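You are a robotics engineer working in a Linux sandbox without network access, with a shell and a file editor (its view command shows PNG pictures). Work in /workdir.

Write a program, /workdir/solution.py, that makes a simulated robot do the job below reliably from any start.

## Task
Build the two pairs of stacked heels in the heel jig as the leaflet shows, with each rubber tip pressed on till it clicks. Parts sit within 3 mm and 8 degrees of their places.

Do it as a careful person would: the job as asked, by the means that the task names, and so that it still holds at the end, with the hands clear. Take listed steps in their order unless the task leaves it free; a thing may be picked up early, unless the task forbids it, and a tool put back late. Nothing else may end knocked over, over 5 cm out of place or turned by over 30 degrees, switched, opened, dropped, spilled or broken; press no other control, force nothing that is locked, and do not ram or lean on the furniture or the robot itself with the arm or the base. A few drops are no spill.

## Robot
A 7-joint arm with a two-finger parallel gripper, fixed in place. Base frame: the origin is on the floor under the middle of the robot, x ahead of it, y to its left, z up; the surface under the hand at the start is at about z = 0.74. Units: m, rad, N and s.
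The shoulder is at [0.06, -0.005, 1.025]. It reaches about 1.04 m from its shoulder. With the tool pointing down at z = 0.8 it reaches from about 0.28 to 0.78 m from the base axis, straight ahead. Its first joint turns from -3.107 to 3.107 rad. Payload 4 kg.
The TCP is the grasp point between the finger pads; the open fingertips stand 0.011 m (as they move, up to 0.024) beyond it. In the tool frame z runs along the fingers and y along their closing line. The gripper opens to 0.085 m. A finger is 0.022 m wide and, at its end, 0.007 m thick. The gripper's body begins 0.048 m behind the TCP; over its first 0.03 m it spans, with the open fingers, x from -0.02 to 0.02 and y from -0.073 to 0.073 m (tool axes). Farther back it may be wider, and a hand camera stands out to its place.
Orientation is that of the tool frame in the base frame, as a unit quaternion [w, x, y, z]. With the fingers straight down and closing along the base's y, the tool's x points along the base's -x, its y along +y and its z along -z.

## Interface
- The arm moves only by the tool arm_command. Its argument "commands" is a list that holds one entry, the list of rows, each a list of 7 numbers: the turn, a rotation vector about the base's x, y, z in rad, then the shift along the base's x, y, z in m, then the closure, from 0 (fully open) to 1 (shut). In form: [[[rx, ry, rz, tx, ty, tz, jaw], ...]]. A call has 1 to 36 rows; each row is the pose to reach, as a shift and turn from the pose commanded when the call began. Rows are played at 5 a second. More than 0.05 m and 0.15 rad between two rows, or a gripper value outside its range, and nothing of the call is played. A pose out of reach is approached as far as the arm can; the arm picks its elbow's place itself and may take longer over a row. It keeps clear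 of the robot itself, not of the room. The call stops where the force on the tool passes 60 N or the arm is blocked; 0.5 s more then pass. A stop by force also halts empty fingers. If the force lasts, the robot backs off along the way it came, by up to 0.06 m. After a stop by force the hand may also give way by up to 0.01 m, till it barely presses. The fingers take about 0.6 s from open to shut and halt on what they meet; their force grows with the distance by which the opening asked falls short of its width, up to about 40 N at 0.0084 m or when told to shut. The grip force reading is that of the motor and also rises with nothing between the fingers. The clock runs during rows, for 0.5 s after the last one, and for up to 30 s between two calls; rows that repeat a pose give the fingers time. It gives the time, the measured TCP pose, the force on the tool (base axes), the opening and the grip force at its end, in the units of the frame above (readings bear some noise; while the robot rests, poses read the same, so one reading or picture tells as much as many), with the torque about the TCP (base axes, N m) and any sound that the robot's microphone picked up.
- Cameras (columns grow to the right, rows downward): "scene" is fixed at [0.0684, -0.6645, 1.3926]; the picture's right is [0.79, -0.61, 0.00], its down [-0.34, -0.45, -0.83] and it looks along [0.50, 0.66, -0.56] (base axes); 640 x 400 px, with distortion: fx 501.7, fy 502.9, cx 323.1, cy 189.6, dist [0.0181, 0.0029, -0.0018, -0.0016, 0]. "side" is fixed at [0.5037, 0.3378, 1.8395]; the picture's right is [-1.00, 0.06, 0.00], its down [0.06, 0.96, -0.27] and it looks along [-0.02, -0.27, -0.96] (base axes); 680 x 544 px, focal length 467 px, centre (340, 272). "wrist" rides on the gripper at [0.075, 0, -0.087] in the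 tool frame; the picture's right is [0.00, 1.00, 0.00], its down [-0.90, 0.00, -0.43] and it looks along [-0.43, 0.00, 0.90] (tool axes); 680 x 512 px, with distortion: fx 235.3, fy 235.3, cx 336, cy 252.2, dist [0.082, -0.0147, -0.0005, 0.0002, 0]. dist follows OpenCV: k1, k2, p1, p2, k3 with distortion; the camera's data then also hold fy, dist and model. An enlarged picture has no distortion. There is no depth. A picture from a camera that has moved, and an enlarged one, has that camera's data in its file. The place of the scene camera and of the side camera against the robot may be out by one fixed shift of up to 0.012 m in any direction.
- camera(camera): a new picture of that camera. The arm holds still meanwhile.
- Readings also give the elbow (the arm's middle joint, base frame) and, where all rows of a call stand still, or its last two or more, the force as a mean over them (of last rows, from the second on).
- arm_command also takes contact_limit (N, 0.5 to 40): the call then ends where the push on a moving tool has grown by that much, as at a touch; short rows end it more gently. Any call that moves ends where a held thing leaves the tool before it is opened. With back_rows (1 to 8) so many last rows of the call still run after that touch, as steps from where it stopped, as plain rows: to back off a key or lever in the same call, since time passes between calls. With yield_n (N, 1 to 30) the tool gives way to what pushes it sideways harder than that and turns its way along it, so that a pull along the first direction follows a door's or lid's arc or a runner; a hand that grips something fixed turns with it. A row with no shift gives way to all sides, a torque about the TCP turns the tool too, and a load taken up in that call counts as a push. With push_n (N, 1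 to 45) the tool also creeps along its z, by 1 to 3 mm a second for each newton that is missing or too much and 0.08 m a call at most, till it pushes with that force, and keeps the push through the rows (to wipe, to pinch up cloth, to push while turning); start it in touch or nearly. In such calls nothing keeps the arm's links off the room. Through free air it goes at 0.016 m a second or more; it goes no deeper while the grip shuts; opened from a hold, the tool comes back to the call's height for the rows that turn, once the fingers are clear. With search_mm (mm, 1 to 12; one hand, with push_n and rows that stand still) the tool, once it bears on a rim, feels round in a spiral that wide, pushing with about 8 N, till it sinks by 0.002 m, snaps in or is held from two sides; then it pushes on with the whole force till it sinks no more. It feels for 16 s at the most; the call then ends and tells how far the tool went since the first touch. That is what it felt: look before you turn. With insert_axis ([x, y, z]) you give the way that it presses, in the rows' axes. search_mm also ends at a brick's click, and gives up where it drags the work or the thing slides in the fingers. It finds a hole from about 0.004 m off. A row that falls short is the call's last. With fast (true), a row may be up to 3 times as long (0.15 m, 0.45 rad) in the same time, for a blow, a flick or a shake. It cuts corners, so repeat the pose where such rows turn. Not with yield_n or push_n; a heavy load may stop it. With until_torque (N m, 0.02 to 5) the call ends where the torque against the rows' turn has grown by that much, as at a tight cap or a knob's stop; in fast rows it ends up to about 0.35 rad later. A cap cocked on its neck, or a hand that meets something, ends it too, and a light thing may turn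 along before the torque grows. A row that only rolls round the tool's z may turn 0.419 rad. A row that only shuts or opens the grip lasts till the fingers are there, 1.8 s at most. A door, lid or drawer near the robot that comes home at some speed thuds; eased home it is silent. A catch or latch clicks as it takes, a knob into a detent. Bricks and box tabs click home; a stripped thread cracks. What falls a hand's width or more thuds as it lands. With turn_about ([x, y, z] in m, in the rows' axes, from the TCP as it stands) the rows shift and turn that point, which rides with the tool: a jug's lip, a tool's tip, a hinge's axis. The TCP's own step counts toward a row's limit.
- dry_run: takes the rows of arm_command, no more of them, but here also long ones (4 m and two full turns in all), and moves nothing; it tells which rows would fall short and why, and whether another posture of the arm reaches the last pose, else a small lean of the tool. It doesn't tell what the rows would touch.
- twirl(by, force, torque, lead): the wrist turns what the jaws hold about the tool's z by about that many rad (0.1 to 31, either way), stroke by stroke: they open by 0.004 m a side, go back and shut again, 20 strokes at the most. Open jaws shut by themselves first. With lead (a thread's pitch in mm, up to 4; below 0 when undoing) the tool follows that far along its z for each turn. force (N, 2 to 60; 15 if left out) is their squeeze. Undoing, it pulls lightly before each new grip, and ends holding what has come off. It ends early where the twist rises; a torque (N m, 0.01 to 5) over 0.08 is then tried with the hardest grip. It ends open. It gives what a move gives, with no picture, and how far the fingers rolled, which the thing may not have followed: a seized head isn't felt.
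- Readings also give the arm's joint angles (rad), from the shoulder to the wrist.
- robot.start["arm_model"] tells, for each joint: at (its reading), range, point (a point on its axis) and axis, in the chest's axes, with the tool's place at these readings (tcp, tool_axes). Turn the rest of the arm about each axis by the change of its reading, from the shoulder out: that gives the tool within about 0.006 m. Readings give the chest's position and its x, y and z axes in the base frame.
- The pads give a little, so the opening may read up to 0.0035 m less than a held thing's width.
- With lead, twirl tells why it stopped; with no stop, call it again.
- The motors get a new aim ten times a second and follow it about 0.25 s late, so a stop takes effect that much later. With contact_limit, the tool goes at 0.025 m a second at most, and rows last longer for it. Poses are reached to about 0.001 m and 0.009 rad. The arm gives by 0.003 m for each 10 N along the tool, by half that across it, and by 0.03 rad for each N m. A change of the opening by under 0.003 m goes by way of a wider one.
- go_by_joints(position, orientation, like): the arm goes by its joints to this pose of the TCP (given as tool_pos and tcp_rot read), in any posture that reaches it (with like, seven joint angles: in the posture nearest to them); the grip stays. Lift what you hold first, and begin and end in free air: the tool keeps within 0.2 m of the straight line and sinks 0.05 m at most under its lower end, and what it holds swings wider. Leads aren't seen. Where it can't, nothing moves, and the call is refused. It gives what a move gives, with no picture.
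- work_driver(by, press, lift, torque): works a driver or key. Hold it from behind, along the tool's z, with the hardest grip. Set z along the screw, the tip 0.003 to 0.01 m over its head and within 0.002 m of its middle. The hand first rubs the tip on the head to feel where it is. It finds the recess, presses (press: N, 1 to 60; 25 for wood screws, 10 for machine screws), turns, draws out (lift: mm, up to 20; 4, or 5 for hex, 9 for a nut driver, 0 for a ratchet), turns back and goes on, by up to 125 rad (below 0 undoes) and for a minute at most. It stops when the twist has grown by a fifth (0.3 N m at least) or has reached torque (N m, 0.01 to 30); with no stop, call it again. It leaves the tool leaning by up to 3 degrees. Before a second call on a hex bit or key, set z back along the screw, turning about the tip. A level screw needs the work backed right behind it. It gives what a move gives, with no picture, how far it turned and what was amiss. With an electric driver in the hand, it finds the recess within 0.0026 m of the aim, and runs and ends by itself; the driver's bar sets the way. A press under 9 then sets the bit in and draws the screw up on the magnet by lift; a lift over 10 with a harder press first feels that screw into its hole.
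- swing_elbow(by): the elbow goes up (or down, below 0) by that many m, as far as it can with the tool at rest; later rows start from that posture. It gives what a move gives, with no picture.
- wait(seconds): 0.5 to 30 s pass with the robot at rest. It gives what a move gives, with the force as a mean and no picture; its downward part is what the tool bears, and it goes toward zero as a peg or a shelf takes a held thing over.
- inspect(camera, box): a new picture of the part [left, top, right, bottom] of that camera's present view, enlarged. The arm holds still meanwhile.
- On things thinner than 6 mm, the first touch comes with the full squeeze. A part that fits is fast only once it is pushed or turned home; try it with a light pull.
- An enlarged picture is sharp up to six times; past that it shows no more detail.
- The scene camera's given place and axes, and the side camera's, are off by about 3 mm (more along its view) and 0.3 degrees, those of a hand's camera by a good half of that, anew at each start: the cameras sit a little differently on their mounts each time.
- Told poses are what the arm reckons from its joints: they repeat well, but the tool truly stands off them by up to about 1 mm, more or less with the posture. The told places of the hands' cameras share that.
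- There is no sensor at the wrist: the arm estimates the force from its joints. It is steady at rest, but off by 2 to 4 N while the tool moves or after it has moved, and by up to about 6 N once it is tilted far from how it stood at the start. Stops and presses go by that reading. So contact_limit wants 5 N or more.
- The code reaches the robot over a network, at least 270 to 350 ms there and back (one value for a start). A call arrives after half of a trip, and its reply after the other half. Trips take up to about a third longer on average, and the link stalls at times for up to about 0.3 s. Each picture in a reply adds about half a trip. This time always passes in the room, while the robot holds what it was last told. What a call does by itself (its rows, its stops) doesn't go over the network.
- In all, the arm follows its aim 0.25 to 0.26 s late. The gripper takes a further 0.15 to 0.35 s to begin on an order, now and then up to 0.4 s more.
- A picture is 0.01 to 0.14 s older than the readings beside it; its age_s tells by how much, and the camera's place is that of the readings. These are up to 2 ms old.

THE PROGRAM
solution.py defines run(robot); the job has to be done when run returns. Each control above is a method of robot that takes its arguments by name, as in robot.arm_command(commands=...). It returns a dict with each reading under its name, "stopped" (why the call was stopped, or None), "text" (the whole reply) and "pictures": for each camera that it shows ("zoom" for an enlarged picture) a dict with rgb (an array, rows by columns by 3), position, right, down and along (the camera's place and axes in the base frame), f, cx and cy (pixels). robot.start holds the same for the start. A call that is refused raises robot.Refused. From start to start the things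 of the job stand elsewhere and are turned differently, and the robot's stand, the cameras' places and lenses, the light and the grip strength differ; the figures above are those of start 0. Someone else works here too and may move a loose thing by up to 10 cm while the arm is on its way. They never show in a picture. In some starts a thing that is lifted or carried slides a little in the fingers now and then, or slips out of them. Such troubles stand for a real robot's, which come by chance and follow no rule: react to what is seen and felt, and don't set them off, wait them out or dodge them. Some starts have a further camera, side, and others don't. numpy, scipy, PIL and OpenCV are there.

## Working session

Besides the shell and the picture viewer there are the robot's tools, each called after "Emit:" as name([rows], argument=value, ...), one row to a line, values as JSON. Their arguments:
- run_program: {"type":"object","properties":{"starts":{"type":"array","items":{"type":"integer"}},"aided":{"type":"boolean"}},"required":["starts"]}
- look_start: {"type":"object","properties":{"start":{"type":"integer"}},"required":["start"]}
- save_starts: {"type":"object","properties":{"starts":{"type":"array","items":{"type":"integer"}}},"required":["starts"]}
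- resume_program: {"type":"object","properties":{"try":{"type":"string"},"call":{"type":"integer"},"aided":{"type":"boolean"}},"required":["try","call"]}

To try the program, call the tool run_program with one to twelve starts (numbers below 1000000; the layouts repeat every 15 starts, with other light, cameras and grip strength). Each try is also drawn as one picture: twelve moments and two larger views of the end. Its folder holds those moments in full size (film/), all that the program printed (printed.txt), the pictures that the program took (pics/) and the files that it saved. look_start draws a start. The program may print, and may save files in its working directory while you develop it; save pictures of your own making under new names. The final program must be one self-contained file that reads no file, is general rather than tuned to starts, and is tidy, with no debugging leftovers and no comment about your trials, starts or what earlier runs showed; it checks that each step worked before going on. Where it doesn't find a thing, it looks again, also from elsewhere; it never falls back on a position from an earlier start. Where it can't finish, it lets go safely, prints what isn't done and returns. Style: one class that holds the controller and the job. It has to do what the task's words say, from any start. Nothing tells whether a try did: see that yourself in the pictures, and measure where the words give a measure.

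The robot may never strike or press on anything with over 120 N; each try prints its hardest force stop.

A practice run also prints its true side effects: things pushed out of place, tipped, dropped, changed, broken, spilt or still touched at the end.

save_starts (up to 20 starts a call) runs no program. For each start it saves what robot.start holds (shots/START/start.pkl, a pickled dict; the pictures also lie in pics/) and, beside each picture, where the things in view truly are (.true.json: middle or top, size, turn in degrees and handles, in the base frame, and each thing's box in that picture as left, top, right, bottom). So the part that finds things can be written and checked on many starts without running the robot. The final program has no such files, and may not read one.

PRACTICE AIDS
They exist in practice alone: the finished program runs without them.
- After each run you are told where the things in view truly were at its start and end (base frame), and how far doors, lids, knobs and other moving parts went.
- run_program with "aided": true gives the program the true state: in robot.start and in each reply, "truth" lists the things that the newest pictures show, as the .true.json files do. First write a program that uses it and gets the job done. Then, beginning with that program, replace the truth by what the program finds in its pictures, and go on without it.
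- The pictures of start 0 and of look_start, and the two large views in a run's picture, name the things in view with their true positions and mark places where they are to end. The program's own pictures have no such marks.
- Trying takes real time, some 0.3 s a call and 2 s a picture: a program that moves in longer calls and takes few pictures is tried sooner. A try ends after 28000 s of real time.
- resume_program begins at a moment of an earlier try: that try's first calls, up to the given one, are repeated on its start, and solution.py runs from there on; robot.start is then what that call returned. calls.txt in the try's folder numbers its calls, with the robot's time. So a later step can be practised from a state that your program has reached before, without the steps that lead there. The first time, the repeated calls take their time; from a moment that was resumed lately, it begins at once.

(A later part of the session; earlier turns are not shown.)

Emit:
run_program(starts=[0,2,5,7,9,12], aided=true)

```text
start 0: the program ran to its end; ended at 894 s after 282 calls; force stops 0; side effects: none; picture: runs/013_start0/film.png
truly, at the start (base frame, m): red heel core middle [0.483, 0.289, 0.767], turned 153.0 degrees; cream heel lift middle [0.499, 0.2, 0.744], turned -90.0 degrees; brown heel lift middle [0.479, 0.017, 0.744], turned -33.0 degrees; red heel core middle [0.782, -0.341, 0.767], turned 163.0 degrees; cream heel lift middle [0.451, -0.068, 0.744], turned -25.0 degrees; brown heel lift middle [0.543, 0.104, 0.744], turned -150.0 degrees; black heel core middle [0.597, -0.264, 0.767], turned -99.0 degrees; orange heel lift middle [0.468, 0.11, 0.744], turned -175.0 degrees; grey heel lift middle [0.505, -0.312, 0.744],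 turned 74.0 degrees; black heel core middle [0.583, 0.468, 0.767], turned -87.0 degrees; orange heel lift middle [0.5, -0.156, 0.744], turned 127.0 degrees; grey heel lift middle [0.718, 0.283, 0.744], turned 43.0 degrees; rubber heel tip middle [0.625, 0.345, 0.744], turned -130.0 degrees; rubber heel tip middle [0.554, -0.383, 0.744], turned -14.0 degrees; rubber heel tip middle [0.491, 0.431, 0.744], turned 2.0 degrees; rubber heel tip middle [0.563, 0.002, 0.744], turned 35.0 degrees
truly, at the end (base frame, m): red heel core middle [0.483, 0.289, 0.767], turned 153.0 degrees; cream heel lift middle [0.499, 0.2, 0.744], turned -90.0 degrees; brown heel lift middle [0.479, 0.017, 0.744], turned -33.0 degrees; red heel core middle [0.782, -0.341, 0.767], turned 163.0 degrees; cream heel lift middle [0.451, -0.068, 0.744], turned -25.0 degrees; brown heel lift middle [0.576, 0.266, 0.744], turned -28.0 degrees; black heel core middle [0.597, -0.264, 0.767], turned -99.0 degrees; orange heel lift middle [0.468, 0.11, 0.744], turned -175.0 degrees; grey heel lift middle [0.505, -0.312, 0.744], turned 74.0 degrees; black heel core middle [0.583, 0.468, 0.767], turned -87.0 degrees; orange heel lift middle [0.5, -0.156, 0.744], turned 127.0 degrees; grey heel lift middle [0.718, 0.283, 0.744], turned 43.0 degrees; rubber heel tip middle [0.625, 0.345, 0.744], turned -130.0 degrees; rubber heel tip middle [0.554, -0.383, 0.744], turned -14.0 degrees; rubber heel tip middle [0.499, 0.413, 0.744], turned 44.0 degrees; rubber heel tip middle [0.563, 0.002, 0.744], turned 35.0 degrees
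lift 6 []; stacks [0, 0, 0, 0] drops 0 said 1 Stopped with 0 of 16 parts fitted: it found no way

start 2: the program ran to its end; ended at 540 s after 177 calls; force stops 0; side effects: none; picture: runs/013_start2/film.png
truly, at the start (base frame, m): red heel core middle [0.8, 0.377, 0.767], turned -52.0 degrees; cream heel lift middle [0.502, -0.046, 0.744], turned 179.0 degrees; brown heel lift middle [0.821, -0.442, 0.744], turned -165.0 degrees; red heel core middle [0.717, -0.386, 0.767], turned -99.0 degrees; cream heel lift middle [0.621, -0.465, 0.744], turned 144.0 degrees; brown heel lift middle [0.655, 0.233, 0.744], turned 30.0 degrees; black heel core middle [0.519, -0.278, 0.767], turned -108.0 degrees; orange heel lift middle [0.514, 0.349, 0.744], turned -47.0 degrees; grey heel lift middle [0.597, -0.385, 0.744], turned 69.0 degrees; black heel core middle [0.621, 0.361, 0.767], turned 174.0 degrees; orange heel lift middle [0.518, -0.485, 0.744], turned 39.0 degrees; grey heel lift middle [0.512, 0.227, 0.744], turned 74.0 degrees; rubber heel tip middle [0.56, 0.153, 0.744], turned -179.0 degrees; rubber heel tip middle [0.617, -0.282, 0.744], turned 116.0 degrees; rubber heel tip middle [0.572, -0.079, 0.744], turned -126.0 degrees; rubber heel tip middle [0.693, -0.273, 0.744], turned 34.0 degrees
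truly, at the end (base frame, m): red heel core middle [0.8, 0.377, 0.767], turned -52.0 degrees; cream heel lift middle [0.502, -0.046, 0.744], turned 179.0 degrees; brown heel lift middle [0.821, -0.442, 0.744], turned -165.0 degrees; red heel core middle [0.717, -0.386, 0.767], turned -99.0 degrees; cream heel lift middle [0.621, -0.465, 0.744], turned 144.0 degrees; brown heel lift middle [0.655, 0.233, 0.744], turned 30.0 degrees; black heel core middle [0.538, -0.311, 0.767], turned -144.0 degrees; orange heel lift middle [0.514, 0.349, 0.744], turned -47.0 degrees; grey heel lift middle [0.597, -0.385, 0.744], turned 69.0 degrees; black heel core middle [0.621, 0.361, 0.767], turned 174.0 degrees; orange heel lift middle [0.518, -0.485, 0.744], turned 39.0 degrees; grey heel lift middle [0.547, 0.253, 0.744], turned 151.0 degrees; rubber heel tip middle [0.56, 0.153, 0.744], turned -179.0 degrees; rubber heel tip middle [0.617, -0.282, 0.744], turned 116.0 degrees; rubber heel tip middle [0.533, -0.164, 0.744], turned 105.0 degrees; rubber heel tip middle [0.693, -0.273, 0.744], turned 34.0 degrees
lift 2 []; tip 1 []; core 1 []; stacks [0, 0, 0, 0] drops 0 said 5 Not done: heel 4 from the left lacks its black cor

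start 5: the program ran to its end; ended at 565 s after 184 calls; force stops 0; side effects: none; picture: runs/013_start5/film.png
truly, at the start (base frame, m): red heel core middle [0.591, 0.222, 0.767], turned 97.0 degrees; cream heel lift middle [0.389, 0.15, 0.744], turned 60.0 degrees; brown heel lift middle [0.559, -0.38, 0.744], turned -32.0 degrees; red heel core middle [0.564, -0.518, 0.767], turned 45.0 degrees; cream heel lift middle [0.399, -0.293, 0.744], turned 132.0 degrees; brown heel lift middle [0.483, 0.296, 0.744], turned -115.0 degrees; black heel core middle [0.507, -0.28, 0.767], turned -156.0 degrees; orange heel lift middle [0.385, 0.245, 0.744], turned -172.0 degrees; grey heel lift middle [0.474, -0.431, 0.744], turned -125.0 degrees; black heel core middle [0.499, 0.382, 0.767], turned 174.0 degrees; orange heel lift middle [0.399, -0.497, 0.744], turned -177.0 degrees; grey heel lift middle [0.416, 0.075, 0.744], turned -86.0 degrees; rubber heel tip middle [0.614, 0.352, 0.744], turned -54.0 degrees; rubber heel tip middle [0.328, -0.21, 0.744], turned -77.0 degrees; rubber heel tip middle [0.44, -0.082, 0.744], turned 35.0 degrees; rubber heel tip middle [0.427, -0.199, 0.744], turned -114.0 degrees
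truly, at the end (base frame, m): red heel core middle [0.591, 0.222, 0.767], turned 97.0 degrees; cream heel lift middle [0.389, 0.15, 0.744], turned 60.0 degrees; brown heel lift middle [0.559, -0.38, 0.744], turned -32.0 degrees; red heel core middle [0.564, -0.518, 0.767], turned 45.0 degrees; cream heel lift middle [0.418, -0.324, 0.744], turned -97.0 degrees; brown heel lift middle [0.483, 0.296, 0.744], turned -115.0 degrees; black heel core middle [0.507, -0.31, 0.767], turned -124.0 degrees; orange heel lift middle [0.385, 0.245, 0.744], turned -172.0 degrees; grey heel lift middle [0.474, -0.431, 0.744], turned -125.0 degrees; black heel core middle [0.499, 0.382, 0.767], turned 174.0 degrees; orange heel lift middle [0.399, -0.497, 0.744], turned -177.0 degrees; grey heel lift middle [0.416, 0.075, 0.744], turned -86.0 degrees; rubber heel tip middle [0.614, 0.352, 0.744], turned -54.0 degrees; rubber heel tip middle [0.328, -0.21, 0.744], turned -77.0 degrees; rubber heel tip middle [0.44, -0.082, 0.744], turned 35.0 degrees; rubber heel tip middle [0.417, -0.219, 0.744], turned -139.0 degrees
lift 2 []; tip 1 ['red']; core 2 ['red']; stacks [0, 0, 0, 0] drops 0 said 5 Not done: heel 4 from the left lacks its black cor

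start 7: the program ran to its end; ended at 348 s after 120 calls; force stops 0; side effects: none; picture: runs/013_start7/film.png
truly, at the start (base frame, m): red heel core middle [0.642, 0.363, 0.767], turned -83.0 degrees; cream heel lift middle [0.466, 0.54, 0.744], turned 62.0 degrees; brown heel lift middle [0.539, -0.254, 0.744], turned -111.0 degrees; red heel core middle [0.744, -0.281, 0.767], turned -36.0 degrees; cream heel lift middle [0.624, -0.189, 0.744], turned 167.0 degrees; brown heel lift middle [0.499, 0.392, 0.744], turned 55.0 degrees; black heel core middle [0.571, -0.108, 0.767], turned -88.0 degrees; orange heel lift middle [0.747, 0.44, 0.744], turned 39.0 degrees; grey heel lift middle [0.541, -0.365, 0.744], turned -63.0 degrees; black heel core middle [0.611, 0.448, 0.767], turned 148.0 degrees; orange heel lift middle [0.493, -0.028, 0.744], turned -36.0 degrees; grey heel lift middle [0.446, 0.265, 0.744], turned 1.0 degrees; rubber heel tip middle [0.444, 0.143, 0.744], turned 112.0 degrees; rubber heel tip middle [0.747, -0.178, 0.744], turned -22.0 degrees; rubber heel tip middle [0.535, 0.2, 0.744], turned 27.0 degrees; rubber heel tip middle [0.533, 0.088, 0.744], turned 86.0 degrees
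truly, at the end (base frame, m): red heel core middle [0.642, 0.363, 0.767], turned -83.0 degrees; cream heel lift middle [0.466, 0.54, 0.744], turned 62.0 degrees; brown heel lift middle [0.539, -0.254, 0.744], turned -111.0 degrees; red heel core middle [0.744, -0.281, 0.767], turned -36.0 degrees; cream heel lift middle [0.624, -0.189, 0.744], turned 167.0 degrees; brown heel lift middle [0.499, 0.392, 0.744], turned 55.0 degrees; black heel core middle [0.547, -0.115, 0.767], turned 133.0 degrees; orange heel lift middle [0.747, 0.44, 0.744], turned 39.0 degrees; grey heel lift middle [0.541, -0.365, 0.744], turned -63.0 degrees; black heel core middle [0.611, 0.448, 0.767], turned 148.0 degrees; orange heel lift middle [0.493, -0.028, 0.744], turned -36.0 degrees; grey heel lift middle [0.446, 0.265, 0.744], turned 1.0 degrees; rubber heel tip middle [0.444, 0.143, 0.744], turned 112.0 degrees; rubber heel tip middle [0.747, -0.178, 0.744], turned -22.0 degrees; rubber heel tip middle [0.535, 0.2, 0.744], turned 27.0 degrees; rubber heel tip middle [0.505, 0.068, 0.744], turned 135.0 degrees
tip 1 []; core 2 []; stacks [0, 0, 0, 0] drops 0 said 3 Stopped with 0 of 16 parts fitted: the arm fell sh

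start 9: the program ran to its end; ended at 424 s after 144 calls; force stops 0; side effects: none; picture: runs/013_start9/film.png
truly, at the start (base frame, m): red heel core middle [0.582, 0.513, 0.767], turned -87.0 degrees; cream heel lift middle [0.743, 0.46, 0.744], turned -110.0 degrees; brown heel lift middle [0.584, -0.361, 0.744], turned -142.0 degrees; red heel core middle [0.604, -0.196, 0.767], turned -122.0 degrees; cream heel lift middle [0.428, -0.324, 0.744], turned -41.0 degrees; brown heel lift middle [0.649, 0.312, 0.744], turned -111.0 degrees; black heel core middle [0.739, -0.259, 0.767], turned -63.0 degrees; orange heel lift middle [0.47, 0.264, 0.744], turned -5.0 degrees; grey heel lift middle [0.471, -0.152, 0.744], turned -109.0 degrees; black heel core middle [0.47, 0.149, 0.767], turned 99.0 degrees; orange heel lift middle [0.464, -0.049, 0.744], turned -46.0 degrees; grey heel lift middle [0.499, 0.502, 0.744], turned 1.0 degrees; rubber heel tip middle [0.455, 0.028, 0.744], turned -102.0 degrees; rubber heel tip middle [0.547, -0.077, 0.744], turned 5.0 degrees; rubber heel tip middle [0.558, 0.371, 0.744], turned -96.0 degrees; rubber heel tip middle [0.552, 0.203, 0.744], turned -77.0 degrees
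truly, at the end (base frame, m): red heel core middle [0.582, 0.513, 0.767], turned -87.0 degrees; cream heel lift middle [0.743, 0.46, 0.744], turned -110.0 degrees; brown heel lift middle [0.584, -0.361, 0.744], turned -142.0 degrees; red heel core middle [0.604, -0.196, 0.767], turned -122.0 degrees; cream heel lift middle [0.428, -0.324, 0.744], turned -41.0 degrees; brown heel lift middle [0.649, 0.312, 0.744], turned -111.0 degrees; black heel core middle [0.739, -0.259, 0.767], turned -63.0 degrees; orange heel lift middle [0.532, 0.286, 0.744], turned -59.0 degrees; grey heel lift middle [0.471, -0.152, 0.744], turned -109.0 degrees; black heel core middle [0.486, 0.15, 0.767], turned -122.0 degrees; orange heel lift middle [0.464, -0.049, 0.744], turned -46.0 degrees; grey heel lift middle [0.499, 0.502, 0.744], turned 1.0 degrees; rubber heel tip middle [0.455, 0.028, 0.744], turned -102.0 degrees; rubber heel tip middle [0.547, -0.077, 0.744], turned 5.0 degrees; rubber heel tip middle [0.558, 0.371, 0.744], turned -96.0 degrees; rubber heel tip middle [0.552, 0.203, 0.744], turned -77.0 degrees
lift 3 ['cream']; core 1 []; stacks [0, 0, 0, 0] drops 0 said 6 Not done: heel 4 from the left lacks its black cor

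start 12: the program ran to its end; ended at 113 s after 46 calls; force stops 0; side effects: none; picture: runs/013_start12/film.png
truly, at the start (base frame, m): red heel core middle [0.726, 0.297, 0.767], turned -85.0 degrees; cream heel lift middle [0.492, 0.463, 0.744], turned -73.0 degrees; brown heel lift middle [0.456, -0.318, 0.744], turned 179.0 degrees; red heel core middle [0.607, -0.245, 0.767], turned 91.0 degrees; cream heel lift middle [0.699, -0.308, 0.744], turned -139.0 degrees; brown heel lift middle [0.447, -0.089, 0.744], turned -101.0 degrees; black heel core middle [0.561, -0.408, 0.767], turned -57.0 degrees; orange heel lift middle [0.449, 0.228, 0.744], turned -33.0 degrees; grey heel lift middle [0.581, -0.325, 0.744], turned 63.0 degrees; black heel core middle [0.449, 0.321, 0.767], turned 93.0 degrees; orange heel lift middle [0.47, -0.179, 0.744], turned 171.0 degrees; grey heel lift middle [0.523, 0.318, 0.744], turned -100.0 degrees; rubber heel tip middle [0.577, 0.245, 0.744], turned -52.0 degrees; rubber heel tip middle [0.407, -0.005, 0.744], turned -9.0 degrees; rubber heel tip middle [0.46, 0.116, 0.744], turned -139.0 degrees; rubber heel tip middle [0.49, 0.032, 0.744], turned -134.0 degrees
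truly, at the end (base frame, m): red heel core middle [0.726, 0.297, 0.767], turned -85.0 degrees; cream heel lift middle [0.492, 0.463, 0.744], turned -73.0 degrees; brown heel lift middle [0.445, -0.309, 0.744], turned -92.0 degrees; red heel core middle [0.607, -0.245, 0.767], turned 91.0 degrees; cream heel lift middle [0.699, -0.308, 0.744], turned -139.0 degrees; brown heel lift middle [0.447, -0.089, 0.744], turned -101.0 degrees; black heel core middle [0.561, -0.408, 0.767], turned -57.0 degrees; orange heel lift middle [0.449, 0.228, 0.744], turned -33.0 degrees; grey heel lift middle [0.581, -0.325, 0.744], turned 63.0 degrees; black heel core middle [0.449, 0.321, 0.767], turned 93.0 degrees; orange heel lift middle [0.47, -0.179, 0.744], turned 171.0 degrees; grey heel lift middle [0.523, 0.318, 0.744], turned -100.0 degrees; rubber heel tip middle [0.577, 0.245, 0.744], turned -52.0 degrees; rubber heel tip middle [0.407, -0.005, 0.744], turned -9.0 degrees; rubber heel tip middle [0.46, 0.116, 0.744], turned -139.0 degrees; rubber heel tip middle [0.49, 0.032, 0.744], turned -134.0 degrees
stacks [0, 0, 0, 0] drops 0 said 1 Stopped with 0 of 16 parts fitted: it found no way
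```

```bash
cd /workdir && for s in 0 2 5 7 9 12; do echo "=== $s"; grep -n -E "MISCHIEF|PRINT [SmN]|>> take_in|>> unwind|>> pick" runs/013_start$s/log.txt | grep -v "Not done" | sed -E "s/ sc [0-9.]+ sh [0-9.]+//; s/ m 0.00.* pose/ pose/" | cut -c1-230; done; grep -B8 "found no way" runs/013_start12/log.txt | cut -c1-300
```

```text
=== 0
67:MISCHIEF lift
68:>> pick grasp[[brown [0.5439 0.1024 0.7399] yaw -149.5 z [-0. -0.  1.] me 0.00] ang 270 tilt -42 pose [ 0.5431  0.1037  0.7652  2.1025 -0.     -0.733 ]]
108:>> take_in [brown [0.5641 0.2435 0.7481] yaw 151.0 z [-0.024  0.008 -1.   ] me 0.92]
118:>> pick grasp[[brown [0.5641 0.2435 0.7486] yaw 151.0 z [ 0.  0. -1.] me 0.92] ang 270 tilt 150 pose [ 0.5688  0.252   0.7658  1.0648  0.     -0.5236]]
151:>> take_in [brown [0.5859 0.2827 0.748 ] yaw 151.2 z [-0.015 -0.007 -1.   ] me 0.93]
161:>> pick grasp[[brown [0.5859 0.2827 0.7486] yaw 151.2 z [ 0.  0. -1.] me 0.93] ang 270 tilt 162 pose [ 0.5901  0.2903  0.7655  1.0685  0.     -0.3054]]
194:>> take_in [brown [0.5985 0.2781 0.7481] yaw 149.8 z [-0.011  0.005 -1.   ] me 0.92]
204:>> pick grasp[[brown [0.5985 0.2781 0.7486] yaw 149.8 z [ 0.  0. -1.] me 0.92] ang 270 tilt 162 pose [ 0.6028  0.2856  0.7655  1.043   0.     -0.3054]]
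237:>> take_in [brown [0.6056 0.2755 0.7479] yaw 144.9 z [-0.007 -0.    -1.   ] me 0.92]
247:>> pick grasp[[brown [0.6056 0.2755 0.7486] yaw 144.9 z [ 0.  0. -1.] me 0.92] ang 270 tilt 162 pose [ 0.6106  0.2826  0.7655  0.9587 -0.     -0.3054]]
281:>> take_in [brown [0.6504 0.2346 0.7479] yaw 44.3 z [-0.009  0.007 -1.   ] me 0.94]
291:>> pick grasp[[brown [0.6504 0.2346 0.7486] yaw 44.3 z [ 0.  0. -1.] me 0.94] ang 90 tilt 138 pose [ 0.6492  0.2358  0.7649  2.344  -0.     -0.7418]]
324:>> take_in [brown [0.5737 0.2608 0.7608] yaw -28.5 z [ 0.476  0.877 -0.059] me 0.72]
334:>> pick grasp[[brown [0.5737 0.2608 0.7614] yaw -28.5 z [ 0.476  0.877 -0.059] me 0.72] ang 90 tilt 75 pose [ 0.5781  0.2689  0.7707  1.0732 -0.005  -0.3211]]
367:>> take_in [brown [0.5768 0.2676 0.7394] yaw -27.8 z [0.    0.001 1.   ] me 0.93]
377:MISCHIEF done lift 6 []
378:MISCHIEF tip
379:>> pick grasp[[rubber [0.4905 0.433  0.7399] yaw 1.9 z [-0.  0.  1.] me 0.00] ang 180 tilt -42 pose [ 0.4836  0.4312  0.7652  3.1747  0.     -0.733 ]]
420:>> take_in [rubber [0.4814 0.3799 0.7481] yaw 42.6 z [-0.002 -0.002 -1.   ] me 0.97]
430:>> pick grasp[[rubber [0.4814 0.3799 0.7486] yaw 42.6 z [ 0.  0. -1.] me 0.97] ang 270 tilt 162 pose [ 0.4873  0.3735  0.7657 -0.8269 -0.     -0.3054]]
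463:>> take_in [rubber [0.5265 0.4081 0.7479] yaw 107.2 z [-0.009  0.001 -1.   ] me 0.96]
473:>> pick grasp[[rubber [0.5265 0.4081 0.7486] yaw 107.2 z [ 0.  0. -1.] me 0.96] ang 270 tilt 175 pose [ 0.5336  0.4103  0.7643  0.2994 -0.     -0.0873]]
506:>> take_in [rubber [0.5249 0.4008 0.7479] yaw 91.8 z [-0.018  0.002 -1.   ] me 0.97]
516:>> pick grasp[[rubber [0.5249 0.4008 0.7486] yaw 91.8 z [ 0.  0. -1.] me 0.97] ang 270 tilt 162 pose [ 0.5336  0.4011  0.7657  0.0314 -0.     -0.3054]]
549:>> take_in [rubber [0.4944 0.4353 0.7605] yaw 178.5 z [ 0.998  0.018 -0.056] me 0.81]
559:>> pick grasp[[rubber [0.4944 0.4353 0.7614] yaw 178.5 z [ 0.998  0.018 -0.056] me 0.81] ang 0 tilt 75 pose [ 0.5039  0.4339  0.7762  0.018   0.0025 -0.3179]]
578:>> unwind
580:PRINT Stopped with 0 of 16 parts fitted: it found no way there; nothing moved
=== 2
67:MISCHIEF lift
68:>> pick grasp[[grey [0.5102 0.2281 0.7392] yaw 73.7 z [-0.  0.  1.] me 0.00] ang 0 tilt -42 pose [ 0.5141  0.234   0.7643  1.2871 -0.     -0.733 ]]
108:>> take_in [grey [0.5443 0.251  0.7476] yaw -116.7 z [ 0.012  0.012 -1.   ] me 0.80]
118:>> pick grasp[[grey [0.5443 0.251  0.7479] yaw -116.7 z [ 0.  0. -1.] me 0.80] ang 270 tilt 138 pose [ 0.5331  0.2566  0.7642  2.6762  0.     -0.7418]]
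122:PRINT Setback the grey lift is not where it was
145:>> take_in [grey [0.4944 0.2063 0.7477] yaw -115.9 z [ 0.004  0.009 -1.   ] me 0.79]
155:>> pick grasp[[grey [0.4944 0.2063 0.7479] yaw -115.9 z [ 0.  0. -1.] me 0.79] ang 270 tilt 138 pose [ 0.4831  0.2118  0.7642  2.6889  0.     -0.7418]]
190:>> take_in [grey [0.5463 0.2517 0.739 ] yaw 151.4 z [-0.02  -0.022  1.   ] me 0.79]
200:MISCHIEF done lift 2 []
201:MISCHIEF tip
202:>> pick grasp[[rubber [ 0.5739 -0.0799  0.7392] yaw -125.8 z [-0.  0.  1.] me 0.00] ang 0 tilt -42 pose [ 0.5686 -0.0846  0.7645 -2.1961  0.     -0.733 ]]
243:>> take_in [rubber [ 0.5337 -0.1619  0.7475] yaw -162.6 z [-0.002  0.008 -1.   ] me 0.97]
253:>> pick grasp[[rubber [ 0.5337 -0.1619  0.7479] yaw -162.6 z [ 0.  0. -1.] me 0.97] ang 270 tilt 138 pose [ 0.5299 -0.1497  0.7644  1.8744  0.     -0.7418]]
288:>> take_in [rubber [ 0.5318 -0.1639  0.7398] yaw 105.2 z [-0.008 -0.002  1.   ] me 0.92]
298:MISCHIEF done tip 1 []
299:MISCHIEF core
300:>> pick grasp[[black [ 0.5235 -0.278   0.7392] yaw -107.9 z [-0.  0.  1.] me 0.00] ang 0 tilt 49 pose [ 0.5227 -0.2698  0.777  -1.8839  0.      0.8552]]
340:>> take_in [black [ 0.5298 -0.3225  0.7652] yaw -126.4 z [ 0.341  0.934 -0.104] me 0.75]
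350:>> pick grasp[[black [ 0.5298 -0.3225  0.7662] yaw -126.4 z [ 0.341  0.934 -0.104] me 0.75] ang 180 tilt -50 pose [ 0.5461 -0.2878  0.7699 -1.9112 -0.034   0.8025]]
365:>> take_in [black [ 0.5414 -0.3119  0.7412] yaw -143.7 z [-0.059 -0.044  0.997] me 0.75]
368:MISCHIEF done core 1 []
=== 5
67:MISCHIEF lift
68:>> pick grasp[[cream [ 0.3977 -0.2951  0.7399] yaw 132.1 z [-0.  0.  1.] me 0.00] ang 90 tilt -42 pose [ 0.3887 -0.3032  0.765  -2.4074  0.     -0.733 ]]
107:>> take_in [cream [ 0.4    -0.3066  0.7476] yaw -166.3 z [-0.009 -0.01  -1.   ] me 0.79]
117:>> pick grasp[[cream [ 0.4    -0.3066  0.7486] yaw -166.3 z [ 0.  0. -1.] me 0.79] ang 90 tilt 138 pose [ 0.4004 -0.3081  0.7646 -1.3323  0.     -0.7418]]
150:>> take_in [cream [ 0.3956 -0.3244  0.7605] yaw -99.0 z [ 0.986 -0.157 -0.064] me 0.58]
160:>> pick grasp[[cream [ 0.3956 -0.3244  0.762 ] yaw -99.0 z [ 0.986 -0.157 -0.064] me 0.58] ang 90 tilt 63 pose [ 0.417  -0.3277  0.7658 -0.1591 -0.0051 -0.5436]]
174:>> take_in [cream [ 0.4194 -0.3254  0.74  ] yaw -97.3 z [0.    0.003 1.   ] me 0.58]
177:MISCHIEF done lift 2 []
178:MISCHIEF tip
179:>> pick grasp[[rubber [ 0.4297 -0.2004  0.7399] yaw -113.6 z [0. 0. 1.] me 0.00] ang 0 tilt -42 pose [ 0.4254 -0.2062  0.7652 -1.9832 -0.     -0.733 ]]
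221:>> take_in [rubber [ 0.4031 -0.1871  0.7474] yaw -134.7 z [ 0.006 -0.014 -1.   ] me 0.97]
231:>> pick grasp[[rubber [ 0.4031 -0.1871  0.7486] yaw -134.7 z [ 0.  0. -1.] me 0.97] ang 180 tilt 138 pose [ 0.3993 -0.1933  0.7648 -2.3503 -0.     -0.7418]]
252:>> unwind
270:>> take_in [rubber [ 0.4179 -0.2208  0.7388] yaw -138.8 z [ 0.007 -0.004  1.   ] me 0.90]
280:MISCHIEF done tip 1 ['red']
281:MISCHIEF core
282:>> pick grasp[[black [ 0.5086 -0.2841  0.7399] yaw -156.8 z [-0.  0.  1.] me 0.00] ang 90 tilt 49 pose [ 0.5076 -0.2819  0.7779 -1.1656  0.      0.8552]]
321:>> take_in [black [ 0.5093 -0.2659  0.7634] yaw 169.7 z [-0.178 -0.982 -0.062] me 0.78]
331:>> pick grasp[[black [ 0.5093 -0.2659  0.764 ] yaw 169.7 z [-0.178 -0.982 -0.062] me 0.78] ang 90 tilt 63 pose [ 0.503  -0.3009  0.7663 -1.7513 -0.005  -0.5421]]
335:PRINT Setback the black core is not where it was
358:>> take_in [black [ 0.4804 -0.3603  0.763 ] yaw 171.7 z [-0.144 -0.988 -0.061] me 0.75]
368:>> pick grasp[[black [ 0.4804 -0.3603  0.764 ] yaw 171.7 z [-0.144 -0.988 -0.061] me 0.75] ang 90 tilt 63 pose [ 0.4752 -0.3955  0.7664 -1.7143  0.0074 -0.5408]]
382:>> take_in [black [ 0.5102 -0.3123  0.7399] yaw -124.4 z [0. 0. 1.] me 0.75]
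385:MISCHIEF done core 2 ['red']
=== 7
67:MISCHIEF lift
68:>> pick grasp[[grey [0.4474 0.267  0.7406] yaw 1.3 z [-0. -0.  1.] me 0.00] ang 0 tilt -42 pose [ 0.4542  0.2652  0.7657  0.0231  0.     -0.733 ]]
74:PRINT mischief the grey lift is not where it was
89:MISCHIEF tip
90:>> pick grasp[[rubber [0.5321 0.0892 0.7406] yaw 86.3 z [-0. -0.  1.] me 0.00] ang 0 tilt -42 pose [ 0.5341  0.096   0.7659  1.5061 -0.     -0.733 ]]
129:>> take_in [rubber [0.5206 0.0981 0.7479] yaw -132.6 z [ 0.005  0.001 -1.   ] me 0.97]
139:>> pick grasp[[rubber [0.5206 0.0981 0.7493] yaw -132.6 z [ 0.  0. -1.] me 0.97] ang 270 tilt 138 pose [ 0.5112  0.1067  0.7658  2.3981 -0.     -0.7418]]
173:>> take_in [rubber [0.5045 0.0664 0.7398] yaw 134.6 z [-0.026 -0.005  1.   ] me 0.92]
183:MISCHIEF done tip 1 []
184:MISCHIEF core
185:>> pick grasp[[black [ 0.5761 -0.1083  0.7406] yaw -88.4 z [-0.  0.  1.] me 0.00] ang 0 tilt 49 pose [ 0.5727 -0.1009  0.7784 -1.5437  0.      0.8552]]
225:>> take_in [black [ 0.5454 -0.1318  0.7663] yaw -107.4 z [ 0.022  0.993 -0.12 ] me 0.77]
235:>> pick grasp[[black [ 0.5454 -0.1318  0.7679] yaw -107.4 z [ 0.022  0.993 -0.12 ] me 0.77] ang 180 tilt -50 pose [ 0.5497 -0.0936  0.7709 -1.5825 -0.0385  0.8177]]
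253:PRINT Setback the arm fell short of a pose
258:MISCHIEF done core 2 []
260:PRINT Stopped with 0 of 16 parts fitted: the arm fell short of a pose
=== 9
67:MISCHIEF lift
68:>> pick grasp[[orange [0.471  0.2671 0.7401] yaw -4.9 z [-0.  0.  1.] me 0.00] ang 90 tilt -42 pose [ 0.4721  0.2792  0.7652  1.4846 -0.     -0.733 ]]
109:>> take_in [orange [0.4881 0.2854 0.7481] yaw -91.0 z [-0.004  0.007 -1.   ] me 0.91]
119:>> pick grasp[[orange [0.4881 0.2854 0.7488] yaw -91.0 z [ 0.  0. -1.] me 0.91] ang 90 tilt 138 pose [ 0.4896  0.2854  0.7648 -0.0171 -0.     -0.7418]]
121:PRINT Setback the arm fell short of a pose
126:>> pick grasp[[orange [0.4881 0.2854 0.7488] yaw -91.0 z [ 0.  0. -1.] me 0.91] ang 90 tilt 138 pose [ 0.4896  0.2854  0.7648 -0.0171 -0.     -0.7418]]
159:>> take_in [orange [0.498  0.2827 0.7619] yaw -56.2 z [ 0.829  0.555 -0.068] me 0.67]
169:>> pick grasp[[orange [0.498  0.2827 0.7622] yaw -56.2 z [ 0.829  0.555 -0.068] me 0.67] ang 90 tilt 75 pose [ 0.5056  0.2878  0.7713  0.589  -0.0076 -0.3299]]
202:>> take_in [orange [0.5343 0.2873 0.7395] yaw -59.5 z [-0.005 -0.011  1.   ] me 0.94]
212:MISCHIEF done lift 3 ['cream']
213:MISCHIEF tip
214:>> pick grasp[[rubber [ 0.47   -0.1436  0.7401] yaw -8.4 z [-0. -0.  1.] me 0.00] ang 90 tilt -42 pose [ 0.4718 -0.1312  0.7656  1.4245 -0.     -0.733 ]]
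220:PRINT mischief the rubber tip is not where it was
235:MISCHIEF core
236:>> pick grasp[[black [0.4648 0.1495 0.7401] yaw 97.6 z [0. 0. 1.] me 0.00] ang 0 tilt 49 pose [0.4691 0.1424 0.7779 1.7026 0.     0.8552]]
276:>> take_in [black [0.4913 0.1191 0.7666] yaw -74.7 z [-0.514  0.849 -0.12 ] me 0.79]
286:>> pick grasp[[black [0.4913 0.1191 0.7674] yaw -74.7 z [-0.514  0.849 -0.12 ] me 0.79] ang 180 tilt -50 pose [ 0.4745  0.1536  0.7704 -1.0154 -0.0379  0.8178]]
301:>> take_in [black [0.4902 0.1487 0.7421] yaw -125.5 z [-0.04  -0.06   0.997] me 0.79]
304:MISCHIEF done core 1 []
=== 12
67:MISCHIEF lift
68:>> pick grasp[[brown [ 0.4568 -0.3191  0.74  ] yaw 178.8 z [0. 0. 1.] me 0.00] ang 90 tilt -42 pose [ 0.4565 -0.3315  0.7653 -1.5925 -0.     -0.733 ]]
94:>> unwind
96:PRINT Stopped with 0 of 16 parts fitted: it found no way there; nothing moved
#42 t=102.2 arm_command (3, [0.0, -0.0, -0.0, 0.0, 0.0, 0.0, 0.0]) {} p [0.441, -0.3031, 0.8644] F [-1.9, -2.2, -1.3] w 0.0848 0.1 q [-1.17, 0.91, 0.13, 2.32, 1.2, -1.34, 0.05]  
<< back_off cpu 0.0 None
>> seek
>> find_fallen brown [ 0.461  -0.304   0.7617]
#43 t=107.1 arm_command (15, [0.5668, 1.1164, -0.7433, -0.1399, -0.0335, 0.0514, 0.0]) {} p [0.3012, -0.3366, 0.9167] F [0.4, 1.5, 0.5] w 0.0848 0.1 q [-0.3, 0.52, 0.94, 1.84, 2.66, -1.04, -2.59]  
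#44 t=107.1 picture 13
>> unwind
#45 t=112.1 arm_command (15, [-0.0021, -0.0001, 0.9423, 0.1588, 0.3366, 0.1833, 0.0]) {} p [0.46, 0.0003, 1.1001] F [-0.4, 0.3, -1.0] w 0.0848 0.0 q [0.94, 0.46, 1.48, 1.48, 2.68, -1.62, -2.58]  
PRINT Stopped with 0 of 16 parts fitted: it found no way there; nothing moved
```

```bash
cd /workdir && f(){ sed -n $2p runs/013_start$1/log.txt | grep -v -E "picture|back_off|take_in cpu|>> best_fallen|>> confirm|>> scan" | sed -E "s/arm_command //" | cut -c1-250; }; f 7 235,260; echo; f 9 109,126; f 9 200,212; echo;  f 12 78,94; echo; f 0 566,580; echo; f 5 240,280
```

```text
>> pick grasp[[black [ 0.5454 -0.1318  0.7679] yaw -107.4 z [ 0.022  0.993 -0.12 ] sc 0.77 sh 0.76 me 0.77] ang 180 tilt -50 m 0.008 w 0.0525 pose [ 0.5497 -0.0936  0.7709 -1.5825 -0.0385  0.8177]]
#108 t=323.1 (20, [-0.6756, -0.6155, -1.4949, 0.0789, -0.0955, -0.1053, 0.196]) {} p [0.5511, -0.0683, 0.8337] F [-2.9, 0.6, -1.3] w 0.0692 0.0 q [0.16, 0.92, -0.25, 1.55, 0.98, 1.33, -2.51]  
<< confirm cpu 0.1 [black [ 0.5451 -0.1319  0.7679] yaw -108.1 z [ 0.013  0.993 -0.121] sc 0.78 sh 0.89 me 0.77]
#110 t=325.2 (3, [0.0054, 0.0036, 0.0104, -0.002, -0.0254, -0.0243, 0.196]) {} p [0.5496, -0.0932, 0.8097] F [-1.7, 0.9, -1.4] w 0.0692 0.1 q [0.12, 0.95, -0.22, 1.59, 1.02, 1.25, -2.52]  
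#111 t=328.2 (10, [-0.0018, -0.0025, -0.0038, -0.0005, -0.0005, -0.0388, 0.196]) {'contact_limit': 7} p [0.549, -0.0937, 0.7709] F [-2.4, -0.1, -0.3] w 0.0692 0.1 q [0.13, 1.02, -0.21, 1.59, 1.05, 1.2, -2.58]  
#112 t=330.6 (3, [0.0, -0.0, -0.0, 0.0, 0.0, 0.0, 1.0]) {} p [0.5492, -0.0934, 0.7707] F [-2.8, -0.2, -1.8] w 0.0532 19.5 q [0.13, 1.02, -0.21, 1.58, 1.05, 1.21, -2.58]  
<< pick cpu 0.1 [black [0.0242 0.0032 0.0301] yaw -180.0 z [-0.767  0.001 -0.641] sc 0.78 sh 0.89 me 0.77]
>> set_aside
#113 t=335.9 (20, [1.5522, 0.546, 0.5472, 0.0021, -0.0264, 0.0303, 1.0]) {} p [0.5512, -0.1203, 0.801] F [1.1, 0.8, 0.6] w 0.0532 20.3 q [-0.62, 1.43, -0.89, 0.62, 0.39, 1.93, -0.74]  
#114 t=338.4 (6, [0.002, 0.0072, 0.0049, 0.0001, 0.0005, -0.024, 1.0]) {'contact_limit': 5} p [0.5514, -0.12, 0.7783] F [1.1, -0.8, 2.9] w 0.0532 19.9 q [-0.6, 1.47, -0.87, 0.58, 0.4, 1.93, -0.71]  STOP stopped in row 6: the force on the tool changed
#115 t=340.3 (3, [0.0, 0.0, -0.0, 0.0, 0.0, 0.0, 0.1878]) {} p [0.5514, -0.12, 0.7783] F [0.5, -0.9, 1.9] w 0.0692 0.1 q [-0.6, 1.47, -0.87, 0.58, 0.4, 1.93, -0.71]  
#116 t=341.7 (3, [0.0, 0.0, -0.0, 0.0, 0.0, 0.04, 0.1878]) {} p [0.5512, -0.1194, 0.8185] F [0.7, -0.4, 0.0] w 0.0692 0.1 q [-0.61, 1.41, -0.87, 0.6, 0.37, 1.97, -0.74]  
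<< set_aside cpu 0.3 None
>> seek
>> find_fallen black [ 0.5456 -0.1185  0.74  ]
#117 t=343.6 (12, [-0.4974, -0.6342, 0.3215, -0.1404, -0.0902, 0.0976, 0.1878]) {} p [0.5526, -0.1206, 0.8932] F [0.4, 0.4, 0.2] w 0.0692 0.0 q [-0.56, 1.25, -0.59, 0.58, 0.09, 2.05, -0.68]  
PRINT Setback the arm fell short of a pose
#118 t=344.7 (1, [-0.0, -0.0, -0.0, 0.0, 0.0, 0.0, 0.1878]) {} p [0.5525, -0.1207, 0.8929] F [0.7, -0.3, 0.5] w 0.0692 0.1 q [-0.56, 1.25, -0.59, 0.57, 0.1, 2.05, -0.68]  
#119 t=346.6 (3, [-0.0, 0.0, -0.0, 0.0, 0.0, 0.0, 0.0]) {} p [0.5525, -0.1207, 0.893] F [1.0, -0.7, 0.7] w 0.0851 0.1 q [-0.56, 1.25, -0.59, 0.57, 0.1, 2.05, -0.68]  
MISCHIEF done core 2 []
#120 t=347.8 (15, [-0.3051, -0.877, 0.9566, 0.0174, 0.2188, 0.0932, 0.0]) {} p [0.5527, -0.1207, 0.9004] F [0.7, 1.4, -0.1] w 0.0851 0.0 q [-0.56, 1.24, -0.59, 0.57, 0.09, 2.06, -0.68]  
PRINT Stopped with 0 of 16 parts fitted: the arm fell short of a pose

>> take_in [orange [0.4881 0.2854 0.7481] yaw -91.0 z [-0.004  0.007 -1.   ] sc 0.91 sh 0.77 me 0.91]
<< scan cpu 1.1 (20, ['cream'])
<< scan cpu 1.7 (21, ['cream'])
<< scan cpu 0.8 (21, ['cream'])
<< find_fallen cpu 28.9 None
<< seek cpu 28.9 None
>> pick grasp[[orange [0.4881 0.2854 0.7488] yaw -91.0 z [ 0.  0. -1.] sc 0.91 sh 0.77 me 0.91] ang 90 tilt 138 m 0.008 w 0.0465 pose [ 0.4896  0.2854  0.7648 -0.0171 -0.     -0.7418]]
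#56 t=162.6 (16, [-0.3054, 0.6977, -0.8219, 0.173, -0.0398, -0.1206, 0.2661]) {} p [0.5058, 0.2838, 0.8885] F [1.7, 0.3, 0.4] w 0.0624 0.1 q [0.34, 1.23, -0.27, 0.5, -0.12, 2.05, -0.56]  
PRINT Setback the arm fell short of a pose
#57 t=163.7 (1, [-0.0, -0.0, -0.0, 0.0, 0.0, 0.0, 0.2661]) {} p [0.5057, 0.2839, 0.8889] F [2.6, -0.6, 0.2] w 0.0624 0.0 q [0.34, 1.23, -0.27, 0.5, -0.12, 2.05, -0.56]  
#58 t=165.8 (3, [0.0, -0.0, 0.0, 0.0, 0.0, 0.0, 0.0]) {} p [0.5057, 0.2839, 0.8889] F [2.5, 0.5, 0.4] w 0.0852 0.0 q [0.34, 1.23, -0.27, 0.5, -0.12, 2.05, -0.56]  
>> pick grasp[[orange [0.4881 0.2854 0.7488] yaw -91.0 z [ 0.  0. -1.] sc 0.91 sh 0.77 me 0.91] ang 90 tilt 138 m 0.008 w 0.0465 pose [ 0.4896  0.2854  0.7648 -0.0171 -0.     -0.7418]]
<< best_fallen cpu 5.8 [orange [0.5343 0.2873 0.7395] yaw -59.5 z [-0.005 -0.011  1.   ] sc 0.94 sh 0.84 me 0.94]
>> take_in [orange [0.5343 0.2873 0.7395] yaw -59.5 z [-0.005 -0.011  1.   ] sc 0.94 sh 0.84 me 0.94]
<< scan cpu 1.4 (21, ['cream'])
<< scan cpu 1.8 (21, ['cream'])
<< scan cpu 1.2 (21, ['cream'])
<< find_fallen cpu 27.8 None
<< seek cpu 27.8 None
MISCHIEF done lift 3 ['cream']

<< pick cpu 4.2 [brown [0.0072 0.     0.0269] yaw 90.0 z [-0.667 -0.003 -0.745] sc 0.96 sh 0.93 me 0.00]
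>> set_aside
#36 t=92.2 (23, [-1.5245, -1.4294, 1.0004, -0.0147, 0.0282, 0.0197, 1.0]) {} p [0.4415, -0.3036, 0.7844] F [-1.3, -1.9, -1.4] w 0.0443 40.4 q [-1.17, 1.15, 0.12, 2.24, 1.16, -1.41, 0.18]  
#37 t=93.5 (2, [0.0, 0.0, 0.0, 0.0, 0.0, 0.0052, 1.0]) {} p [0.4419, -0.303, 0.7893] F [-1.5, -1.5, -3.0] w 0.0443 40.6 q [-1.17, 1.13, 0.12, 2.25, 1.16, -1.4, 0.18]  
#38 t=95.5 (6, [-0.0029, -0.004, -0.003, -0.0004, -0.0003, -0.0235, 1.0]) {'contact_limit': 5} p [0.4416, -0.3032, 0.7674] F [-2.1, -1.9, 1.8] w 0.0443 40.0 q [-1.18, 1.21, 0.11, 2.22, 1.14, -1.43, 0.23]  
#39 t=97.4 (3, [-0.0, 0.0, 0.0, 0.0, 0.0, 0.0, 0.2923]) {} p [0.4417, -0.3035, 0.7661] F [-2.0, -1.5, -2.1] w 0.0601 0.0 q [-1.18, 1.21, 0.11, 2.22, 1.13, -1.43, 0.23]  
#40 t=98.9 (3, [-0.0, -0.0, 0.0, 0.0, 0.0, 0.04, 0.2923]) {} p [0.4411, -0.3033, 0.806] F [-0.8, -0.7, -2.0] w 0.0601 0.1 q [-1.17, 1.09, 0.13, 2.27, 1.16, -1.41, 0.17]  
<< set_aside cpu 0.4 None
#41 t=100.3 (3, [-0.0, -0.0, 0.0, 0.0, 0.0, 0.059, 0.2923]) {} p [0.4409, -0.303, 0.8643] F [-1.5, -2.1, -1.2] w 0.0601 0.1 q [-1.17, 0.9, 0.13, 2.33, 1.2, -1.34, 0.05]  
#42 t=102.2 (3, [0.0, -0.0, -0.0, 0.0, 0.0, 0.0, 0.0]) {} p [0.441, -0.3031, 0.8644] F [-1.9, -2.2, -1.3] w 0.0848 0.1 q [-1.17, 0.91, 0.13, 2.32, 1.2, -1.34, 0.05]  
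>> seek
>> find_fallen brown [ 0.461  -0.304   0.7617]
#43 t=107.1 (15, [0.5668, 1.1164, -0.7433, -0.1399, -0.0335, 0.0514, 0.0]) {} p [0.3012, -0.3366, 0.9167] F [0.4, 1.5, 0.5] w 0.0848 0.1 q [-0.3, 0.52, 0.94, 1.84, 2.66, -1.04, -2.59]  
>> unwind

#274 t=871.2 (3, [-0.0, -0.0, -0.0, 0.0, 0.0, 0.0, 1.0]) {} p [0.5028, 0.434, 0.7762] F [0.6, -2.6, 0.1] w 0.0449 39.5 q [0.53, 1.28, -0.56, 0.65, 0.32, 1.52, -0.82]  
<< pick cpu 0.1 [rubber [-0.0036 -0.0016  0.0168] yaw -0.7 z [ 0.966 -0.003 -0.26 ] sc 0.92 sh 0.75 me 0.81]
>> set_aside
#275 t=879.1 (17, [0.4763, -1.1697, 0.6493, -0.0111, -0.0278, 0.0051, 1.0]) {} p [0.4922, 0.4051, 0.7816] F [-0.1, 0.5, 3.6] w 0.0449 39.6 q [1.34, 1.11, 0.85, 2.21, 0.42, -1.03, -0.89]  
#276 t=881.3 (7, [-0.0001, 0.0003, -0.0044, -0.0005, 0.0011, -0.0243, 1.0]) {'contact_limit': 5} p [0.4916, 0.4062, 0.7622] F [1.4, 1.1, 6.4] w 0.0449 39.7 q [1.33, 1.16, 0.82, 2.19, 0.36, -1.05, -0.88]  STOP stopped in row 7: the force on the tool c
#277 t=883.2 (3, [0.0, 0.0, -0.0, 0.0, 0.0, 0.0, 0.2852]) {} p [0.4916, 0.4062, 0.7622] F [1.7, 1.2, 4.6] w 0.0604 0.0 q [1.33, 1.16, 0.82, 2.19, 0.36, -1.05, -0.88]  
#278 t=884.6 (3, [0.0, 0.0, -0.0, 0.0, 0.0, 0.04, 0.2852]) {} p [0.4923, 0.4065, 0.8029] F [1.8, 0.9, 2.3] w 0.0604 0.0 q [1.35, 1.04, 0.86, 2.21, 0.45, -0.97, -0.9]  
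<< set_aside cpu 3.0 None
>> seek
>> find_fallen rubber [0.4986 0.415  0.7491]
#279 t=889.1 (13, [-0.5437, 0.7374, -0.2247, 0.0121, -0.1547, 0.1124, 0.2852]) {} p [0.5039, 0.2516, 0.9147] F [2.4, -1.3, 0.1] w 0.0604 0.1 q [1.07, 0.75, 0.99, 1.5, 2.5, -1.24, -2.62]  
>> unwind
#281 t=893.6 (12, [0.0041, 0.002, -0.5244, -0.0439, -0.2516, 0.1853, 0.2852]) {} p [0.4596, 0.0005, 1.1001] F [-0.7, 0.8, 1.5] w 0.0604 0.0 q [0.94, 0.48, 1.51, 1.48, 2.66, -1.63, -2.61]  
PRINT Stopped with 0 of 16 parts fitted: it found no way there; nothing moved

<< pick cpu 0.1 [rubber [0.0056 0.0016 0.0169] yaw -0.1 z [ 0.673 -0.007  0.739] sc 0.95 sh 0.91 me 0.97]
>> set_aside
#116 t=343.8 (23, [-1.4561, -0.3865, 1.7448, 0.0098, -0.018, 0.065, 1.0]) {} p [0.4112, -0.2109, 0.8295] F [-2.3, -1.1, -0.6] w 0.0449 41.4 q [-0.47, 0.47, 0.31, 2.45, 0.96, -0.44, -0.56]  
#117 t=347.2 (13, [0.1364, -0.616, 0.9535, 0.0046, -0.0085, -0.0477, 1.0]) {} p [0.4153, -0.2193, 0.7819] F [-2.6, -0.2, 1.6] w 0.0449 41.3 q [-1.09, 1.1, 0.21, 1.89, 1.91, -1.37, -0.1]  
#118 t=349.6 (6, [0.008, -0.0005, -0.0012, -0.0002, -0.0001, -0.0237, 1.0]) {'contact_limit': 5} p [0.4152, -0.22, 0.7616] F [-2.3, -1.3, 2.5] w 0.0449 41.9 q [-1.09, 1.15, 0.2, 1.86, 1.9, -1.37, -0.08]  STOP stopped in row 6: the force on the tool c
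#119 t=351.5 (3, [0.0, 0.0, -0.0, 0.0, 0.0, 0.0, 0.2852]) {} p [0.4151, -0.22, 0.7616] F [-2.2, -1.2, 1.8] w 0.0612 0.0 q [-1.09, 1.15, 0.2, 1.86, 1.9, -1.37, -0.08]  
#120 t=353.0 (3, [-0.0, -0.0, 0.0, 0.0, 0.0, 0.04, 0.2852]) {} p [0.4157, -0.2193, 0.8018] F [-2.3, -0.9, 0.5] w 0.0612 0.1 q [-1.09, 1.05, 0.22, 1.9, 1.92, -1.39, -0.14]  
<< set_aside cpu 0.4 None
>> seek
>> find_fallen rubber [ 0.4297 -0.2097  0.7598]
#121 t=358.2 (20, [0.027, 1.2437, -1.288, -0.1397, -0.0442, 0.1135, 0.2852]) {} p [0.2757, -0.2641, 0.9153] F [-1.9, 0.6, 0.7] w 0.0612 0.0 q [0.02, 0.44, 1.23, 2.07, 2.64, -0.98, -2.43]  
>> unwind
#123 t=362.7 (13, [0.0021, 0.0001, 0.8776, 0.1843, 0.2641, 0.1847, 0.2852]) {} p [0.4598, 0.0007, 1.0998] F [-0.2, 0.2, 0.1] w 0.0612 0.1 q [0.95, 0.47, 1.5, 1.48, 2.67, -1.61, -2.5]  
#124 t=375.2 go_by_joints  {} p [0.4596, 0.0, 1.1002] F [-0.1, 0.0, 1.3] w 0.0612 0.0 q [0.08, 0.2, 0.11, 1.45, -0.03, 1.48, 0.04]  
<< unwind cpu 0.0 None
#125 t=378.5 (12, [-0.029, -0.0969, -0.5095, -0.0875, -0.1777, -0.1548, 0.2852]) {} p [0.3722, -0.1775, 0.9446] F [-0.1, -1.2, 0.3] w 0.0612 0.0 q [-0.23, 0.18, 0.34, 2.04, -0.08, 0.84, 0.1]  
#127 t=381.7 (7, [0.0401, 0.092, 0.2564, 0.0216, 0.1267, -0.0293, 0.2852]) {} p [0.3938, -0.0504, 0.9152] F [-1.3, -0.5, 1.5] w 0.0612 0.1 q [-0.01, 0.24, 0.18, 2.05, -0.06, 0.85, -0.03]  
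<< best_fallen cpu 12.3 [rubber [ 0.4181 -0.2209  0.7395] yaw -138.8 z [0.003 0.008 1.   ] sc 0.88 sh 0.79 me 0.88]
#129 t=398.0 (10, [-0.0026, -0.0011, -0.5388, -0.1322, -0.2175, 0.0042, 0.2852]) {} p [0.2613, -0.2686, 0.9203] F [-0.3, 0.6, 2.4] w 0.0612 0.1 q [-0.53, 0.24, 0.48, 2.06, -0.14, 0.87, 0.3]  
#131 t=401.4 (7, [-0.0597, -0.0773, 0.2532, 0.0994, 0.0829, 0.0296, 0.2852]) {} p [0.3614, -0.1853, 0.9494] F [-1.0, 0.3, 1.8] w 0.0612 0.0 q [-0.27, 0.16, 0.33, 2.04, -0.07, 0.86, 0.1]  
#133 t=405.0 (9, [0.0412, 0.0873, 0.2498, 0.0254, 0.1257, -0.03, 0.2852]) {} p [0.3863, -0.0602, 0.9197] F [-1.1, -0.5, 1.6] w 0.0612 0.1 q [-0.04, 0.22, 0.16, 2.06, -0.04, 0.86, -0.06]  
<< best_fallen cpu 5.6 [rubber [ 0.4179 -0.2208  0.7388] yaw -138.8 z [ 0.007 -0.004  1.   ] sc 0.90 sh 0.79 me 0.90]
>> take_in [rubber [ 0.4179 -0.2208  0.7388] yaw -138.8 z [ 0.007 -0.004  1.   ] sc 0.90 sh 0.79 me 0.90]
<< scan cpu 1.0 (17, ['red'])
<< scan cpu 1.6 (17, ['red'])
<< scan cpu 1.2 (17, ['red'])
<< find_fallen cpu 24.6 None
<< seek cpu 24.6 None
MISCHIEF done tip 1 ['red']
```

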